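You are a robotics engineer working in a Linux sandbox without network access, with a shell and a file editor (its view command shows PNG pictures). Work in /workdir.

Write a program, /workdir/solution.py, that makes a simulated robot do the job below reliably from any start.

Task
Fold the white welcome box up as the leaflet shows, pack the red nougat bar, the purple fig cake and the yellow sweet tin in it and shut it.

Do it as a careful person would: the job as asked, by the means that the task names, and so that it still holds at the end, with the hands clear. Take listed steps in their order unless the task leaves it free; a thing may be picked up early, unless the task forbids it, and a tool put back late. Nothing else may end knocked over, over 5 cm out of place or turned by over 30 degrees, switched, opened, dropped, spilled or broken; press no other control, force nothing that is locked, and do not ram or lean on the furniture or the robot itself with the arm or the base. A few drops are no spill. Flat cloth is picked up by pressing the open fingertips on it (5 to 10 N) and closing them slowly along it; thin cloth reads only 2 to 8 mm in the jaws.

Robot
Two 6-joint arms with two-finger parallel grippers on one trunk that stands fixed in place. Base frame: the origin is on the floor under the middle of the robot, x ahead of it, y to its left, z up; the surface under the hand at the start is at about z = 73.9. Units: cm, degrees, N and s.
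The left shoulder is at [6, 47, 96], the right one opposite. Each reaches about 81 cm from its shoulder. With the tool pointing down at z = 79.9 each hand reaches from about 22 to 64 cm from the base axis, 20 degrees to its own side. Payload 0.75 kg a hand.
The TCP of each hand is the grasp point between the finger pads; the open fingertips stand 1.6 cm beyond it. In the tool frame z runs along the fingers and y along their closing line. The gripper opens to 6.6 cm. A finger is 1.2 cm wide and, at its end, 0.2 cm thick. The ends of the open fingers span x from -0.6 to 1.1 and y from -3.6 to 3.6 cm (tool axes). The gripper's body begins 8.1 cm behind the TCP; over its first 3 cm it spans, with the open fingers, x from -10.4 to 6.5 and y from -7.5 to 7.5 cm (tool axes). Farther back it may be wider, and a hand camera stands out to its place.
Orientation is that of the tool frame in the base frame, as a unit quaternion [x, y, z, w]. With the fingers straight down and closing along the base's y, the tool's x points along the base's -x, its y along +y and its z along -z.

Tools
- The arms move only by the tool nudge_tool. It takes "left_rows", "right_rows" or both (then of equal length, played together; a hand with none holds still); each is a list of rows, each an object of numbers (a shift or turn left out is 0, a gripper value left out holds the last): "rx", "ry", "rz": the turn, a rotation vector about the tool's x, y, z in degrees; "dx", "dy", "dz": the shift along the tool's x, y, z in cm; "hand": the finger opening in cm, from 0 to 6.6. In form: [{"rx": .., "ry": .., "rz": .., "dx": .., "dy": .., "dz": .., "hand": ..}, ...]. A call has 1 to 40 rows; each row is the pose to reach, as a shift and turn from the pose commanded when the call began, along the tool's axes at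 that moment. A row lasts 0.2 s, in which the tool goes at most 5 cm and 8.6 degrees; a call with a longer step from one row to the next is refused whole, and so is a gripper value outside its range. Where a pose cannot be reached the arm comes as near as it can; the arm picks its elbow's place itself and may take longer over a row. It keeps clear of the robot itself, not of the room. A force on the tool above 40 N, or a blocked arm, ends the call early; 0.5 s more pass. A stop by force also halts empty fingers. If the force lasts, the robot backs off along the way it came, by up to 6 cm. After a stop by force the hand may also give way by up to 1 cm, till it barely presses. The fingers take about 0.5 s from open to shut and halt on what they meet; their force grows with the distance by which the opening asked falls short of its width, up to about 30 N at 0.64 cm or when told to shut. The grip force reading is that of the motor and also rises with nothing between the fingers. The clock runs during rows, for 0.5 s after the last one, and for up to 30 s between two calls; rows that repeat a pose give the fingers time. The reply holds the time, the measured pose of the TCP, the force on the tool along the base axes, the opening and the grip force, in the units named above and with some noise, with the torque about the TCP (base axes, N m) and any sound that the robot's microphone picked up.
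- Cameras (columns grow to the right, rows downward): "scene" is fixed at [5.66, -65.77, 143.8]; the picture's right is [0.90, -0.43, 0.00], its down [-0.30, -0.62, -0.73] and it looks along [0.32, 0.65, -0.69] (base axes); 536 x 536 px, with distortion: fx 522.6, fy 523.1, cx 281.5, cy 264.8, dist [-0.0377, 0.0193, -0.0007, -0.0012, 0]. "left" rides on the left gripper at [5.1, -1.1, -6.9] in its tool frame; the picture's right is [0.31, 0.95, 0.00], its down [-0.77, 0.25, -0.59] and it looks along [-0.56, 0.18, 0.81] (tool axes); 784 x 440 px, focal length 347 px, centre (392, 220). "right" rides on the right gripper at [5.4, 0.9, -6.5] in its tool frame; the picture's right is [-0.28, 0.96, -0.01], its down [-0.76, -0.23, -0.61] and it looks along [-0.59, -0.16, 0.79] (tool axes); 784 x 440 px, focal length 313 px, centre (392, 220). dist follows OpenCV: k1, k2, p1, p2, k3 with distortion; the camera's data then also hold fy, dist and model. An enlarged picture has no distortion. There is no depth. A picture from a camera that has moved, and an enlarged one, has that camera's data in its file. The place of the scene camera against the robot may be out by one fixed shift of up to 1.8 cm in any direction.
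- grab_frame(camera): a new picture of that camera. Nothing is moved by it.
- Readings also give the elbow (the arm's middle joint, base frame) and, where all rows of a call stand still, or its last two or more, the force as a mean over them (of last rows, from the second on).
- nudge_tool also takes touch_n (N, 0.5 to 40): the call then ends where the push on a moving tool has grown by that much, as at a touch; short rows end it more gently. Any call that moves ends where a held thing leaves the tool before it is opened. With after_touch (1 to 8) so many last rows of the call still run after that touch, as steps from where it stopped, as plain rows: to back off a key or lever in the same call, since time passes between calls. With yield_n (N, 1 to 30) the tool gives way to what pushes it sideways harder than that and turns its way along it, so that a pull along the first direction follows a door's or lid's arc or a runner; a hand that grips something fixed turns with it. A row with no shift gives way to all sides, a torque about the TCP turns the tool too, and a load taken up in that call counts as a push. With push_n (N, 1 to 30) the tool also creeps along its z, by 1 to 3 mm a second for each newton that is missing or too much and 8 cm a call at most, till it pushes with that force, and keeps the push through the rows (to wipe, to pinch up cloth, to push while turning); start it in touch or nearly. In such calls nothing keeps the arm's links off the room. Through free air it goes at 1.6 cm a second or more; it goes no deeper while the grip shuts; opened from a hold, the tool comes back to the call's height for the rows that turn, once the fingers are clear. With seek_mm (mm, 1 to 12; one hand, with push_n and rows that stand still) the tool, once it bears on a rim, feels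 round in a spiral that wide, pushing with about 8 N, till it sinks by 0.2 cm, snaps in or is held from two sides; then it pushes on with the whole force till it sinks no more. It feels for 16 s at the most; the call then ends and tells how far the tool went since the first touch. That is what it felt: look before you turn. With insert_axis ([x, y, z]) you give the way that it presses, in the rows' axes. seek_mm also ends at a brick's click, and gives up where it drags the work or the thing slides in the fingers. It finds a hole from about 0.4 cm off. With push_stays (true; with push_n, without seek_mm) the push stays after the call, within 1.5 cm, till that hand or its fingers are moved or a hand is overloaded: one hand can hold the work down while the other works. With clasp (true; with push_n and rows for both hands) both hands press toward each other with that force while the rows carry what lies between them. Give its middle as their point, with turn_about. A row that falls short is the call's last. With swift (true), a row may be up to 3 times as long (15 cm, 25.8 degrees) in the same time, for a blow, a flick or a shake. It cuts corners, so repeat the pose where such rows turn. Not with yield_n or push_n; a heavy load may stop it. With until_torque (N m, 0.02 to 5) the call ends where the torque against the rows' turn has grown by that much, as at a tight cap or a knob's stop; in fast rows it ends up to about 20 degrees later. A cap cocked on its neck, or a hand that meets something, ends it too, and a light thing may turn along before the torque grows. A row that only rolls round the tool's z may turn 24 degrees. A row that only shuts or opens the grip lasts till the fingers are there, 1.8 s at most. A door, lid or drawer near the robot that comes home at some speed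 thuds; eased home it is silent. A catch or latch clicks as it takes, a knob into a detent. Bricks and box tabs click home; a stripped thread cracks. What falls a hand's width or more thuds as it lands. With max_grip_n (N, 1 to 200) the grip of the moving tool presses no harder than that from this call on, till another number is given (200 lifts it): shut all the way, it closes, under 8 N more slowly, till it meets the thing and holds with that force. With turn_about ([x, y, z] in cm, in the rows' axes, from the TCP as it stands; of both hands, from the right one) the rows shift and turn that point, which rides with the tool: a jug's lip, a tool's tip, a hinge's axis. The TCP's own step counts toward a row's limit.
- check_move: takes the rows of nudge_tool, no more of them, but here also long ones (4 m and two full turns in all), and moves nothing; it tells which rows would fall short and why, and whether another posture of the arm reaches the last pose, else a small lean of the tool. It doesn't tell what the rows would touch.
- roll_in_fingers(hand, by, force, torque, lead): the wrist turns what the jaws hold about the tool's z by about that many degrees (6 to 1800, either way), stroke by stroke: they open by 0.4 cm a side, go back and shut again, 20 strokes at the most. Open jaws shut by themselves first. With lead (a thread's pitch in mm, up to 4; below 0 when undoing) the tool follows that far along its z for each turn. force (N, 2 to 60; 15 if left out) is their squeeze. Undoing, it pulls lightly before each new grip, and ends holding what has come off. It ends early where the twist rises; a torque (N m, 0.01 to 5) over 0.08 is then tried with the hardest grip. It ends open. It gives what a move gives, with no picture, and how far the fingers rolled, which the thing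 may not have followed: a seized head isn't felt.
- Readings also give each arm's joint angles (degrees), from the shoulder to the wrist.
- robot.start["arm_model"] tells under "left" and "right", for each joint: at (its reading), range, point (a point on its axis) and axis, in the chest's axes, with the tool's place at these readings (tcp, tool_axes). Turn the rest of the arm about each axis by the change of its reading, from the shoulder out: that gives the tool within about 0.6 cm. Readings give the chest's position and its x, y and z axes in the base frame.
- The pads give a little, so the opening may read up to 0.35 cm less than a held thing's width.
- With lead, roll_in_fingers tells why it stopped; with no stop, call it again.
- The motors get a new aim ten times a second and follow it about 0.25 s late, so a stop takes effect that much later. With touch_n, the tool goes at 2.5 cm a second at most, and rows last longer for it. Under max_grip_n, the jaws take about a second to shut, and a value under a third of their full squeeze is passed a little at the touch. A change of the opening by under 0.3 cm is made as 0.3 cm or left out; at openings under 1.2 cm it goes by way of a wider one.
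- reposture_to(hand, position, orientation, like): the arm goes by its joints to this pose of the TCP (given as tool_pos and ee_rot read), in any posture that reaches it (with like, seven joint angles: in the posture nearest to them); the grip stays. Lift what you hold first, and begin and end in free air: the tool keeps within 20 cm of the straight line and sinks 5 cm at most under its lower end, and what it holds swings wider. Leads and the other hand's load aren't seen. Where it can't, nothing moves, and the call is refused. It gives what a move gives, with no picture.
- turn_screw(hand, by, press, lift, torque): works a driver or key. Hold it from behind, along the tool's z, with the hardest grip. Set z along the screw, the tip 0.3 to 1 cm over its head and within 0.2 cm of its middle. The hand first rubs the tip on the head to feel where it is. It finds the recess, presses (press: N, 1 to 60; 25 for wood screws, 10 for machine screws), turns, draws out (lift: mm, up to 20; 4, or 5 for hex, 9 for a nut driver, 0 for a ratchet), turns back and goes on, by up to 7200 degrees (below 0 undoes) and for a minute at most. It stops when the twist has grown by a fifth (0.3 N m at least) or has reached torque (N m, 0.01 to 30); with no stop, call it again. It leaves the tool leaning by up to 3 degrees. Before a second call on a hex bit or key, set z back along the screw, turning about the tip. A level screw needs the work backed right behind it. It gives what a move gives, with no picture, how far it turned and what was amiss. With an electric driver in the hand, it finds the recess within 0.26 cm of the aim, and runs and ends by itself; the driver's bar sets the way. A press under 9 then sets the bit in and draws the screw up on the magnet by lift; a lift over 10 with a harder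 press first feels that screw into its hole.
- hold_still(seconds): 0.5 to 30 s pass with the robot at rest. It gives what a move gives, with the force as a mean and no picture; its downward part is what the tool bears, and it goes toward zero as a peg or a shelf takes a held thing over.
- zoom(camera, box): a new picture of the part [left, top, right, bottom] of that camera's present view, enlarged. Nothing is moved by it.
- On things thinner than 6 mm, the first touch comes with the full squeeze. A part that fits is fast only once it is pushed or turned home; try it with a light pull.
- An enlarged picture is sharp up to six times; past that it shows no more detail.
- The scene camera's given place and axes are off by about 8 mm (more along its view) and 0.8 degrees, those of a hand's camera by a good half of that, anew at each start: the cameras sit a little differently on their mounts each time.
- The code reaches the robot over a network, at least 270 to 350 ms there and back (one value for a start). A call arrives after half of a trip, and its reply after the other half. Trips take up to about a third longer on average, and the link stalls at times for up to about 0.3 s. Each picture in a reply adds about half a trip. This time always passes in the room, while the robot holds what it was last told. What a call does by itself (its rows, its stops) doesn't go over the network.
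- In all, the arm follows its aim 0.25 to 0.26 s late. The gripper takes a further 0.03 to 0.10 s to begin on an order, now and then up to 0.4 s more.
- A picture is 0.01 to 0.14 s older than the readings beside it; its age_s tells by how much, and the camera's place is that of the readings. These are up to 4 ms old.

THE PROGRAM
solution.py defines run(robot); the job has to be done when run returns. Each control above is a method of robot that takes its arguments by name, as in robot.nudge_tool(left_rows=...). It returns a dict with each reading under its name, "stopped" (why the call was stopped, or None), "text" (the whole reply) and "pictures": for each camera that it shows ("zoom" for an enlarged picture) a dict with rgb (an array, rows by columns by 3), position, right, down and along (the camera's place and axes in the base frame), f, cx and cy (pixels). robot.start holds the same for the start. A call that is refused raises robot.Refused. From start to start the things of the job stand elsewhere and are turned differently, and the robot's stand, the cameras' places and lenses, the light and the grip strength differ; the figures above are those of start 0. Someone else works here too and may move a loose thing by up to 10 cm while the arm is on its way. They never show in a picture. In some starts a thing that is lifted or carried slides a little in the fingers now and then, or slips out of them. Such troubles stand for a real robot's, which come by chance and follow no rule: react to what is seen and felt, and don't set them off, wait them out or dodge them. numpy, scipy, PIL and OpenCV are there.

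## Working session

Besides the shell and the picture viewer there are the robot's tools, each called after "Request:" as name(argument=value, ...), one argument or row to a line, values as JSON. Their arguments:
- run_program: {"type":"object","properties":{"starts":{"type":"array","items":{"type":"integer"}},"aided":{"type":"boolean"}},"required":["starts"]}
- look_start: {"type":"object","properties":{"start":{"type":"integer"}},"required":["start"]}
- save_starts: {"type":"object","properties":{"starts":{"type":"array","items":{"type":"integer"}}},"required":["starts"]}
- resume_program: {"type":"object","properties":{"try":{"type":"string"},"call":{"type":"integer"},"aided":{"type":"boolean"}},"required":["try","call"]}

Start 0 reads:
time: 0.0
left_tool_pos: [44.24, 32.46, 103.88]
left_ee_rot: [0.001, 1.0, 0.003, -0.007]
left_contact_force: [0.0, -0.8, 0.6]
left_torque: [-0.03, -0.02, 0.02]
left_grip_width: 6.6
left_grip_force: 0.0
left_joint angles: [20.9, 10.3, 0.0, 80.8, -0.1, 89.8, 20.7]
left_elbow: [16.49, 43.0, 124.39]
right_tool_pos: [34.47, -7.11, 100.66]
right_ee_rot: [-0.002, 1.0, -0.005, -0.006]
right_contact_force: [-0.1, 0.8, 0.2]
right_torque: [0.02, -0.01, -0.01]
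right_grip_width: 6.6
right_grip_force: 0.1
right_joint angles: [54.4, 28.0, 0.0, 60.2, 0.2, 92.7, 54.2]
right_elbow: [17.29, -31.32, 119.7]
chest position: [0.0, -0.01, 95.98]
chest axes: [[1.0, 0.0, 0.0], [0.0, 1.0, 0.0], [0.0, 0.0, 1.0]]
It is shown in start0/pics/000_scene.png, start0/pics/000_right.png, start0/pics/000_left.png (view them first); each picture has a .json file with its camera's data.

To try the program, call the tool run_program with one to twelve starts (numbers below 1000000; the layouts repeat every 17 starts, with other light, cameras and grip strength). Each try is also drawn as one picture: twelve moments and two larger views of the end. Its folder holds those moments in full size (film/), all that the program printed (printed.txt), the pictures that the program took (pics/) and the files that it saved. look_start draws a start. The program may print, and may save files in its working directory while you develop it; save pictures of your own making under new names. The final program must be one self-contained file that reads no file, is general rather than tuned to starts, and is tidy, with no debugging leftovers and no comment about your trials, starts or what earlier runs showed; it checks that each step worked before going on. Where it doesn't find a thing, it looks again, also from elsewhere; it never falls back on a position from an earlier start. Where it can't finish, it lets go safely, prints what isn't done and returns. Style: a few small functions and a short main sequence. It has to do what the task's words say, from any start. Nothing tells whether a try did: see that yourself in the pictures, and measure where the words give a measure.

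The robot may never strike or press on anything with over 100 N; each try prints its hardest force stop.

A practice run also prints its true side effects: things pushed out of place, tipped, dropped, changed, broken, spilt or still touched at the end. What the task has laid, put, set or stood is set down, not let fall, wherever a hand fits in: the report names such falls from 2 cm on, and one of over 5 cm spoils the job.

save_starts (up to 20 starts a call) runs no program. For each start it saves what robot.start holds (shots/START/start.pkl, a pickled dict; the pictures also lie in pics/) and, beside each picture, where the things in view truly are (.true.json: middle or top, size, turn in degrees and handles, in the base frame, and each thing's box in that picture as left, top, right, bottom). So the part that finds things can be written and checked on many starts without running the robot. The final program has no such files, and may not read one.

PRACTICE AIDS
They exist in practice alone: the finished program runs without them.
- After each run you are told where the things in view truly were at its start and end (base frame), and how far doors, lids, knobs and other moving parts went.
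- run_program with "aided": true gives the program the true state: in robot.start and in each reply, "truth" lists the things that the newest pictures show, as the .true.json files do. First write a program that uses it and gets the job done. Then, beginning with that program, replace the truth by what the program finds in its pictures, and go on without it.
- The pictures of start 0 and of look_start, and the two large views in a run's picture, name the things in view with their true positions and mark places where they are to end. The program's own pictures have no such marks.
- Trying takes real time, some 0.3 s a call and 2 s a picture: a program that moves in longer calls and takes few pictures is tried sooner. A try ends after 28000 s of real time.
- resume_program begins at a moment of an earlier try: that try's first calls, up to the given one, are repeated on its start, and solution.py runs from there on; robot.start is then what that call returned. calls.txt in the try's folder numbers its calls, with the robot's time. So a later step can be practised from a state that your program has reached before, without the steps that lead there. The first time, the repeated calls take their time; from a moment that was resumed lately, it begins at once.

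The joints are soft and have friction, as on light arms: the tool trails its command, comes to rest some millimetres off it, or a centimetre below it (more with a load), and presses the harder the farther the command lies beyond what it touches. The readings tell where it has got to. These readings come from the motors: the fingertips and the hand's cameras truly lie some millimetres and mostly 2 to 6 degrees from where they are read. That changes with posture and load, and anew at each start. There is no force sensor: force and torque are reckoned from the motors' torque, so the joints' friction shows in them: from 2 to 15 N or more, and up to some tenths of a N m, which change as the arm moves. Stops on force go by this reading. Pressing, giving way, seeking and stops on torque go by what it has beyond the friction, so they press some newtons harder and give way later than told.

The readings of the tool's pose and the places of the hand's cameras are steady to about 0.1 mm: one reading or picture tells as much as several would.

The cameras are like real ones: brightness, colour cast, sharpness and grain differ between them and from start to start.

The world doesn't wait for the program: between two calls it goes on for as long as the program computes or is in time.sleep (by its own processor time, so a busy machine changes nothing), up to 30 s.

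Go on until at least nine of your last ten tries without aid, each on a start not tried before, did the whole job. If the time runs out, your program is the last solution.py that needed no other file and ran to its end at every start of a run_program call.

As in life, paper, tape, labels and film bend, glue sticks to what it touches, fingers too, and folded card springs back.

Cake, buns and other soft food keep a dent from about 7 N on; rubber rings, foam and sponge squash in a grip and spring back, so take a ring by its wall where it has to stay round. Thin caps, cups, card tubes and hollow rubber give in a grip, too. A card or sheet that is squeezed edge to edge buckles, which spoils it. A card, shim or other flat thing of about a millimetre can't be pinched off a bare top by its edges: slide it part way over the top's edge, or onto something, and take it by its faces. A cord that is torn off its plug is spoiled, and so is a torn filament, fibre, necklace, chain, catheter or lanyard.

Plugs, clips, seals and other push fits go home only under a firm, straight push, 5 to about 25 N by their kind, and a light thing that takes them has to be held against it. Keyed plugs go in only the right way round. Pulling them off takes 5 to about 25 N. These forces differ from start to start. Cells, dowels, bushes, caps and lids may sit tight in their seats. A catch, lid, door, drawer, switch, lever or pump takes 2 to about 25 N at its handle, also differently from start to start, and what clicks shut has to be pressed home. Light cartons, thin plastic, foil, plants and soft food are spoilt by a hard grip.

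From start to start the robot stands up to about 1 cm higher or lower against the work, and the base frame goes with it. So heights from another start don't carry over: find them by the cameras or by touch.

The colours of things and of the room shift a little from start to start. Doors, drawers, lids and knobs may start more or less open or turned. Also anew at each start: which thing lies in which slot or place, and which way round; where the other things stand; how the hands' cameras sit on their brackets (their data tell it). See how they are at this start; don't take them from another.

```bash
cd /workdir && ls -laR . | head -50 && cat start0/pics/*.json; nproc; free -g; python3 -V
```

```text
.:
total 16
drwxr-xr-x  4 agent agent 4096 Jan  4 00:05 .
drwxr-xr-x 22 root  root  4096 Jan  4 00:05 ..
drwxr-xr-x  2 agent agent 4096 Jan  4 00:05 pics
drwxr-xr-x  3 agent agent 4096 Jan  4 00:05 start0

./pics:
total 8
drwxr-xr-x 2 agent agent 4096 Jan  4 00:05 .
drwxr-xr-x 4 agent agent 4096 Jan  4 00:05 ..

./start0:
total 12
drwxr-xr-x 3 agent agent 4096 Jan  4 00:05 .
drwxr-xr-x 4 agent agent 4096 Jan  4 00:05 ..
drwxr-xr-x 2 agent agent 4096 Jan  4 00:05 pics

./start0/pics:
total 1260
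drwxr-xr-x 2 agent agent   4096 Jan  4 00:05 .
drwxr-xr-x 3 agent agent   4096 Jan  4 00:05 ..
-rw-r--r-- 1 agent agent    194 Jan  1  1970 000_left.json
-rw-r--r-- 1 agent agent 424395 Jan  1  1970 000_left.png
-rw-r--r-- 1 agent agent    194 Jan  1  1970 000_right.json
-rw-r--r-- 1 agent agent 457109 Jan  1  1970 000_right.png
-rw-r--r-- 1 agent agent    275 Jan  1  1970 000_scene.json
-rw-r--r-- 1 agent agent 381877 Jan  1  1970 000_scene.png
{"position": [39.21, 31.1, 110.86], "right": [-0.3021, 0.9532, 0.0122], "down": [0.7804, 0.2399, 0.5774], "along": [0.5474, 0.184, -0.8164], "f": 347.4, "cx": 392.0, "cy": 220.0, "age_s": 0.038}{"position": [29.14, -6.26, 107.22], "right": [0.2779, 0.9606, -0.0005], "down": [0.7686, -0.222, 0.6], "along": [0.5762, -0.1671, -0.8001], "f": 313.0, "cx": 392.0, "cy": 220.0, "age_s": 0.036}{"position": [5.66, -65.77, 143.8], "right": [0.9006, -0.4346, 0.0], "down": [-0.2991, -0.6199, -0.7255], "along": [0.3153, 0.6534, -0.6883], "f": 522.6, "cx": 281.5, "cy": 264.8, "fy": 523.1, "dist": [-0.0377, 0.0193, -0.0007, -0.0012, 0], "model": "radial", "age_s": 0.051}2
               total        used        free      shared  buff/cache   available
Mem:               3           0           3           0           0           3
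Swap:              0           0           0
Python 3.13.15
```

View /workdir/start0/pics/000_scene.png

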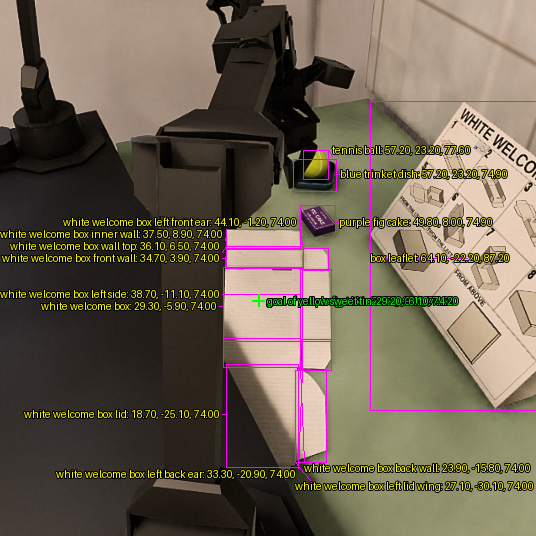

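View /workdir/start0/pics/000_right.png

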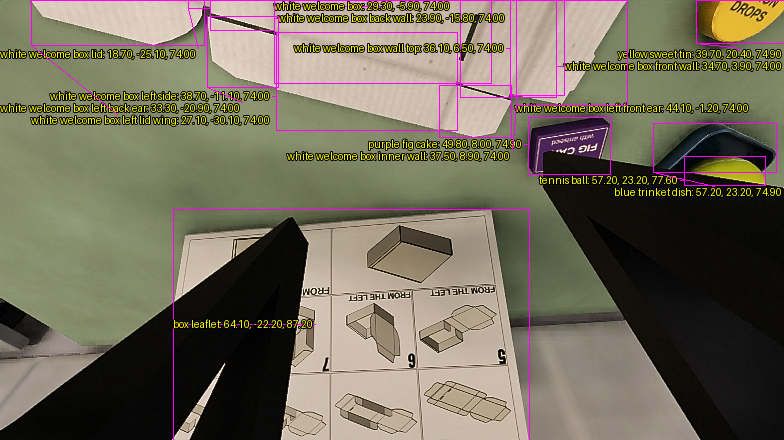

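View /workdir/start0/pics/000_left.png

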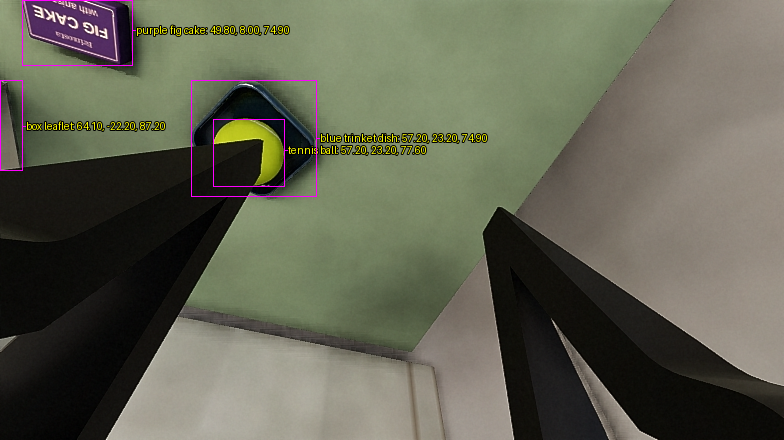

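Request:
save_starts(
  starts=[0,1,2,3,4,5,6,7,8,9,10,11,12,13,14,15,16],
)

```text
shots/0: start.pkl, pics/000_scene.true.json, pics/000_right.true.json, pics/000_left.true.json
shots/1: start.pkl, pics/000_scene.true.json, pics/000_right.true.json, pics/000_left.true.json
shots/2: start.pkl, pics/000_scene.true.json, pics/000_right.true.json, pics/000_left.true.json
shots/3: start.pkl, pics/000_scene.true.json, pics/000_right.true.json, pics/000_left.true.json
shots/4: start.pkl, pics/000_scene.true.json, pics/000_right.true.json, pics/000_left.true.json
shots/5: start.pkl, pics/000_scene.true.json, pics/000_right.true.json, pics/000_left.true.json
shots/6: start.pkl, pics/000_scene.true.json, pics/000_right.true.json, pics/000_left.true.json
shots/7: start.pkl, pics/000_scene.true.json, pics/000_right.true.json, pics/000_left.true.json
shots/8: start.pkl, pics/000_scene.true.json, pics/000_right.true.json, pics/000_left.true.json
shots/9: start.pkl, pics/000_scene.true.json, pics/000_right.true.json, pics/000_left.true.json
shots/10: start.pkl, pics/000_scene.true.json, pics/000_right.true.json, pics/000_left.true.json
shots/11: start.pkl, pics/000_scene.true.json, pics/000_right.true.json, pics/000_left.true.json
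shots/12: start.pkl, pics/000_scene.true.json, pics/000_right.true.json, pics/000_left.true.json
shots/13: start.pkl, pics/000_scene.true.json, pics/000_right.true.json, pics/000_left.true.json
shots/14: start.pkl, pics/000_scene.true.json, pics/000_right.true.json, pics/000_left.true.json
shots/15: start.pkl, pics/000_scene.true.json, pics/000_right.true.json, pics/000_left.true.json
shots/16: start.pkl, pics/000_scene.true.json, pics/000_right.true.json, pics/000_left.true.json
```

```bash
cd /workdir && ls shots/0 shots/0/pics; cat shots/0/pics/000_scene.true.json; echo; cat shots/0/pics/000_right.true.json; python3 -c "
import pickle
d=pickle.load(open('shots/0/start.pkl','rb'))
for k,v in d.items():
    if k!='pictures': print(k,':',v)
for k,v in d['pictures'].items():
    print(k,{a:b for a,b in v.items() if a!='rgb'})
"
```

```text
shots/0:
pics
start.pkl

shots/0/pics:
000_left.json
000_left.png
000_left.true.json
000_right.json
000_right.png
000_right.true.json
000_scene.json
000_scene.png
000_scene.true.json
{"time_s": 0.0, "things": [{"name": "white welcome box", "centre": [29.3, -5.9, 74.0], "size": [16.3, 17.3, 0.3], "yaw": 151.0, "tilt": 0, "foot_top_z": [73.9, 74.2], "box": [223, 267, 302, 341]}, {"name": "white welcome box inside", "top": [29.2, -6.1, 74.2], "size": [13.6, 13.6], "yaw": 151.0}, {"name": "purple fig cake", "centre": [49.8, 8.0, 74.9], "size": [7.0, 4.8, 2.0], "yaw": -93.0, "tilt": 0, "foot_top_z": [73.9, 75.9], "box": [300, 205, 335, 237]}, {"name": "yellow sweet tin", "centre": [39.7, 20.4, 74.9], "size": [5.4, 5.4, 2.0], "yaw": 60.0, "tilt": 0, "foot_top_z": [73.9, 75.9]}, {"name": "white welcome box left side", "centre": [38.7, -11.1, 74.0], "moves": "turns", "axis": [-0.48, -0.88, 0.0], "pivot": [36.4, -9.8, 74.0], "now": -0.0, "shut_open":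 [90.0, 0.0], "box": [300, 269, 331, 341]}, {"name": "white welcome box front wall", "centre": [34.7, 3.9, 74.0], "moves": "turns", "axis": [0.88, -0.48, 0.0], "pivot": [33.5, 1.7, 74.0], "now": -0.0, "shut_open": [90.0, 0.0], "box": [226, 249, 303, 268]}, {"name": "white welcome box left front ear", "centre": [44.1, -1.2, 74.0], "handles": [[44.3, 1.3, 74.0]], "moves": "turns", "axis": [0.88, -0.48, 0.0], "pivot": [42.7, -3.8, 74.0], "now": -0.0, "shut_open": [90.0, 0.0], "box": [303, 248, 328, 270]}, {"name": "white welcome box wall top", "centre": [36.1, 6.5, 74.0], "moves": "turns", "axis": [0.88, -0.48, 0.0], "pivot": [35.9, 6.1, 74.0], "now": -0.0, "shut_open": [90.0, 0.0], "box": [226, 246, 300, 249]}, {"name": "white welcome box back wall", "centre": [23.9, -15.8, 74.0], "moves": "turns", "axis": [-0.88, 0.48, 0.0], "pivot": [25.1, -13.5, 74.0], "now": -0.0, "shut_open": [90.0, 0.0], "box": [223, 338, 300, 367]}, {"name": "white welcome box left back ear", "centre": [33.3, -20.9, 74.0], "handles": [[31.3, -22.3, 74.0]], "moves": "turns", "axis": [-0.88, 0.48, 0.0], "pivot": [34.7, -18.4, 74.0], "now": 0.0, "shut_open": [90.0, 0.0], "box": [302, 339, 331, 370]}, {"name": "tennis ball", "centre": [57.2, 23.2, 77.6], "size": [6.6, 6.6, 6.6], "yaw": 145.0, "tilt": 0, "foot_top_z": [74.3, 80.9], "box": [303, 150, 328, 179]}, {"name": "white welcome box inner wall", "centre": [37.5, 8.9, 74.0], "handles": [[38.3, 10.4, 74.0]], "moves": "turns", "axis": [0.88, -0.48, 0.0], "pivot": [36.2, 6.7, 74.0], "now": -0.0, "shut_open": [90.0, 0.0], "box": [226, 229, 300, 248]}, {"name": "blue trinket dish", "centre": [57.2, 23.2, 74.9], "size": [10.0, 10.0, 2.0], "yaw": -35.0, "tilt": 0, "foot_top_z": [73.9, 75.9], "box": [293, 159, 336, 191]}, {"name": "white welcome box lid", "centre":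 [18.7, -25.1, 74.0], "moves": "turns", "axis": [-0.88, 0.48, 0.0], "pivot": [22.7, -18.0, 74.0], "now": 0.0, "shut_open": [90.0, 0.0], "box": [226, 364, 298, 467]}, {"name": "white welcome box left lid wing", "centre": [27.1, -30.1, 74.0], "handles": [[27.8, -31.9, 74.0]], "moves": "turns", "axis": [-0.48, -0.88, 0.0], "pivot": [25.5, -28.9, 74.0], "now": 0.0, "shut_open": [90.0, 0.0], "box": [295, 370, 326, 462]}, {"name": "box leaflet", "centre": [64.1, -22.2, 87.2], "size": [42.0, 19.3, 26.5], "yaw": -98.0, "tilt": 0, "foot_top_z": [73.9, 100.4], "box": [370, 101, 565, 410]}]}
{"time_s": 0.0, "things": [{"name": "white welcome box", "centre": [29.3, -5.9, 74.0], "size": [16.3, 17.3, 0.3], "yaw": 151.0, "tilt": 0, "foot_top_z": [73.9, 74.2], "box": [274, 0, 491, 83]}, {"name": "white welcome box inside", "top": [29.2, -6.1, 74.2], "size": [13.6, 13.6], "yaw": 151.0}, {"name": "purple fig cake", "centre": [49.8, 8.0, 74.9], "size": [7.0, 4.8, 2.0], "yaw": -93.0, "tilt": 0, "foot_top_z": [73.9, 75.9], "box": [528, 117, 610, 174]}, {"name": "yellow sweet tin", "centre": [39.7, 20.4, 74.9], "size": [5.4, 5.4, 2.0], "yaw": 60.0, "tilt": 0, "foot_top_z": [73.9, 75.9], "box": [696, 0, 784, 43]}, {"name": "white welcome box left side", "centre": [38.7, -11.1, 74.0], "moves": "turns", "axis": [-0.48, -0.88, 0.0], "pivot": [36.4, -9.8, 74.0], "now": -0.0, "shut_open": [90.0, 0.0], "box": [276, 32, 457, 130]}, {"name": "white welcome box front wall", "centre": [34.7, 3.9, 74.0], "moves": "turns", "axis": [0.88, -0.48, 0.0], "pivot": [33.5, 1.7, 74.0], "now": -0.0, "shut_open": [90.0, 0.0], "box": [460, 0, 556, 97]}, {"name": "white welcome box left front ear", "centre": [44.1, -1.2, 74.0], "handles": [[44.3, 1.3, 74.0]], "moves": "turns", "axis": [0.88, -0.48, 0.0], "pivot": [42.7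, -3.8, 74.0], "now": -0.0, "shut_open": [90.0, 0.0], "box": [439, 85, 511, 137]}, {"name": "white welcome box wall top", "centre": [36.1, 6.5, 74.0], "moves": "turns", "axis": [0.88, -0.48, 0.0], "pivot": [35.9, 6.1, 74.0], "now": -0.0, "shut_open": [90.0, 0.0], "box": [510, 0, 564, 95]}, {"name": "white welcome box back wall", "centre": [23.9, -15.8, 74.0], "moves": "turns", "axis": [-0.88, 0.48, 0.0], "pivot": [25.1, -13.5, 74.0], "now": -0.0, "shut_open": [90.0, 0.0], "box": [210, 0, 274, 30]}, {"name": "white welcome box left back ear", "centre": [33.3, -20.9, 74.0], "handles": [[31.3, -22.3, 74.0]], "moves": "turns", "axis": [-0.88, 0.48, 0.0], "pivot": [34.7, -18.4, 74.0], "now": 0.0, "shut_open": [90.0, 0.0], "box": [207, 16, 278, 87]}, {"name": "tennis ball", "centre": [57.2, 23.2, 77.6], "size": [6.6, 6.6, 6.6], "yaw": 145.0, "tilt": 0, "foot_top_z": [74.3, 80.9], "box": [684, 156, 765, 185]}, {"name": "white welcome box inner wall", "centre": [37.5, 8.9, 74.0], "handles": [[38.3, 10.4, 74.0]], "moves": "turns", "axis": [0.88, -0.48, 0.0], "pivot": [36.2, 6.7, 74.0], "now": -0.0, "shut_open": [90.0, 0.0], "box": [516, 0, 627, 105]}, {"name": "blue trinket dish", "centre": [57.2, 23.2, 74.9], "size": [10.0, 10.0, 2.0], "yaw": -35.0, "tilt": 0, "foot_top_z": [73.9, 75.9], "box": [653, 123, 776, 172]}, {"name": "white welcome box lid", "centre": [18.7, -25.1, 74.0], "moves": "turns", "axis": [-0.88, 0.48, 0.0], "pivot": [22.7, -18.0, 74.0], "now": 0.0, "shut_open": [90.0, 0.0], "box": [188, 0, 210, 8]}, {"name": "white welcome box left lid wing", "centre": [27.1, -30.1, 74.0], "handles": [[27.8, -31.9, 74.0]], "moves": "turns", "axis": [-0.48, -0.88, 0.0], "pivot": [25.5, -28.9, 74.0], "now": 0.0, "shut_open": [90.0, 0.0], "box": [31, 0, 204, 45]}, {"name": "box leaflet",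 "centre": [64.1, -22.2, 87.2], "size": [42.0, 19.3, 26.5], "yaw": -98.0, "tilt": 0, "foot_top_z": [73.9, 100.4], "box": [173, 209, 529, 440]}]}stopped : None
text : time: 0.0
left_tool_pos: [44.24, 32.46, 103.88]
left_ee_rot: [0.001, 1.0, 0.003, -0.007]
left_contact_force: [0.0, -0.8, 0.6]
left_torque: [-0.03, -0.02, 0.02]
left_grip_width: 6.6
left_grip_force: 0.0
left_joint angles: [20.9, 10.3, 0.0, 80.8, -0.1, 89.8, 20.7]
left_elbow: [16.49, 43.0, 124.39]
right_tool_pos: [34.47, -7.11, 100.66]
right_ee_rot: [-0.002, 1.0, -0.005, -0.006]
right_contact_force: [-0.1, 0.8, 0.2]
right_torque: [0.02, -0.01, -0.01]
right_grip_width: 6.6
right_grip_force: 0.1
right_joint angles: [54.4, 28.0, 0.0, 60.2, 0.2, 92.7, 54.2]
right_elbow: [17.29, -31.32, 119.7]
chest position: [0.0, -0.01, 95.98]
chest axes: [[1.0, 0.0, 0.0], [0.0, 1.0, 0.0], [0.0, 0.0, 1.0]]
time : 0.0
left_tool_pos : [44.24, 32.46, 103.88]
left_ee_rot : [0.001, 1.0, 0.003, -0.007]
left_contact_force : [0.0, -0.8, 0.6]
left_torque : [-0.03, -0.02, 0.02]
left_grip_width : 6.6
left_grip_force : 0.0
left_joint angles : [20.9, 10.3, 0.0, 80.8, -0.1, 89.8, 20.7]
left_elbow : [16.49, 43.0, 124.39]
right_tool_pos : [34.47, -7.11, 100.66]
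right_ee_rot : [-0.002, 1.0, -0.005, -0.006]
right_contact_force : [-0.1, 0.8, 0.2]
right_torque : [0.02, -0.01, -0.01]
right_grip_width : 6.6
right_grip_force : 0.1
right_joint angles : [54.4, 28.0, 0.0, 60.2, 0.2, 92.7, 54.2]
right_elbow : [17.29, -31.32, 119.7]
chest position : [0.0, -0.01, 95.98]
chest axes : [[1.0, 0.0, 0.0], [0.0, 1.0, 0.0], [0.0, 0.0, 1.0]]
arm_model : {'left': {'at': [20.86, 10.32, 0.0, 80.82, -0.06, 89.79, 20.69], 'range': [[-175.0, 175.0], [-104.0, 70.0], [0.0, 0.0], [2.0, 178.0], [-175.0, 175.0], [-105.0, 126.0], [-175.0, 175.0]], 'point': [[6.0, 47.0, -4.8], [6.0, 47.0, 0.0], [6.0, 47.0, 0.0], [16.5, 43.0, 28.45], [35.18, 35.88, 28.05], [44.52, 32.32, 27.85], [44.37, 32.39, 17.38]], 'axis': [[0.0, 0.0, -1.0], [0.356, 0.9345, 0.0], [0.0, 0.0, 0.0], [0.356, 0.9345, 0.0], [-0.9343, 0.356, 0.0198], [0.356, 0.9345, 0.0011], [0.0147, -0.0068, 0.9999]], 'slides': [False, False, False, False, False, False, False], 'tcp': [44.24, 32.46, 7.88], 'tool_axes': [[-0.9999, 0.002, 0.0139], [0.0021, 1.0, 0.0067], [-0.0139, 0.0068, -0.9999]]}, 'right': {'at': [54.41, 27.98, 0.0, 60.22, 0.21, 92.72, 54.15], 'range': [[-175.0, 175.0], [-104.0, 70.0], [0.0, 0.0], [2.0, 178.0], [-175.0, 175.0], [-105.0, 126.0], [-175.0, 175.0]], 'point': [[6.0, -47.0, -4.81], [6.0, -47.0, 0.0], [6.0, -47.0, 0.0], [17.25, -31.28, 23.7], [28.89, -15.02, 24.33], [34.7, -6.9, 24.64], [34.58, -7.01, 14.17]], 'axis': [[0.0, 0.0, 1.0], [-0.8132, 0.582, 0.0], [0.0, 0.0, 0.0], [-0.8132, 0.582, 0.0], [0.5817, 0.8128, 0.0314], [-0.8132, 0.5819, 0.0037], [-0.0123, -0.0109, -0.9999]], 'slides': [False, False, False, False, False, False, False], 'tcp': [34.47, -7.11, 4.67], 'tool_axes': [[-0.9999, -0.0037, 0.0115], [-0.0039, 0.9999, -0.0108], [-0.0115, -0.0108, -0.9999]]}}
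scene {'position': array([  5.66, -65.77, 143.8 ]), 'right': array([ 0.9006, -0.4346,  0.    ]), 'down': array([-0.2991, -0.6199, -0.7255]), 'along': array([ 0.3153,  0.6534, -0.6883]), 'f': 522.6, 'cx': 281.5, 'cy': 264.8, 'fy': 523.1, 'dist': array([-0.0377,  0.0193, -0.0007, -0.0012,  0.    ]), 'model': 'radial', 'age_s': 0.051}
right {'position': array([ 29.14,  -6.26, 107.22]), 'right': array([ 2.779e-01,  9.606e-01, -5.000e-04]), 'down': array([ 0.7686, -0.222 ,  0.6   ]), 'along': array([ 0.5762, -0.1671, -0.8001]), 'f': 313.0, 'cx': 392.0, 'cy': 220.0, 'age_s': 0.036}
left {'position': array([ 39.21,  31.1 , 110.86]), 'right': array([-0.3021,  0.9532,  0.0122]), 'down': array([0.7804, 0.2399, 0.5774]), 'along': array([ 0.5474,  0.184 , -0.8164]), 'f': 347.4, 'cx': 392.0, 'cy': 220.0, 'age_s': 0.038}
```

```bash
cd /workdir && mkdir -p my && python3 -c "
from PIL import Image
ims=[Image.open(f'shots/{i}/pics/000_scene.png') for i in range(17)]
print([i.size for i in ims])
for k,(a,b) in enumerate([(0,9),(9,17)]):
    W=Image.new('RGB',(536*3,536*3))
    for j,i in enumerate(range(a,b)):
        W.paste(ims[i],(536*(j%3),536*(j//3)))
    W.save(f'my/scenes{k}.png')
"; pip list 2>/dev/null
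```

```text
[(536, 536), (536, 536), (536, 536), (536, 536), (536, 536), (536, 536), (536, 536), (536, 536), (536, 536), (536, 536), (536, 536), (536, 536), (536, 536), (536, 536), (536, 536), (536, 536), (536, 536)]
```

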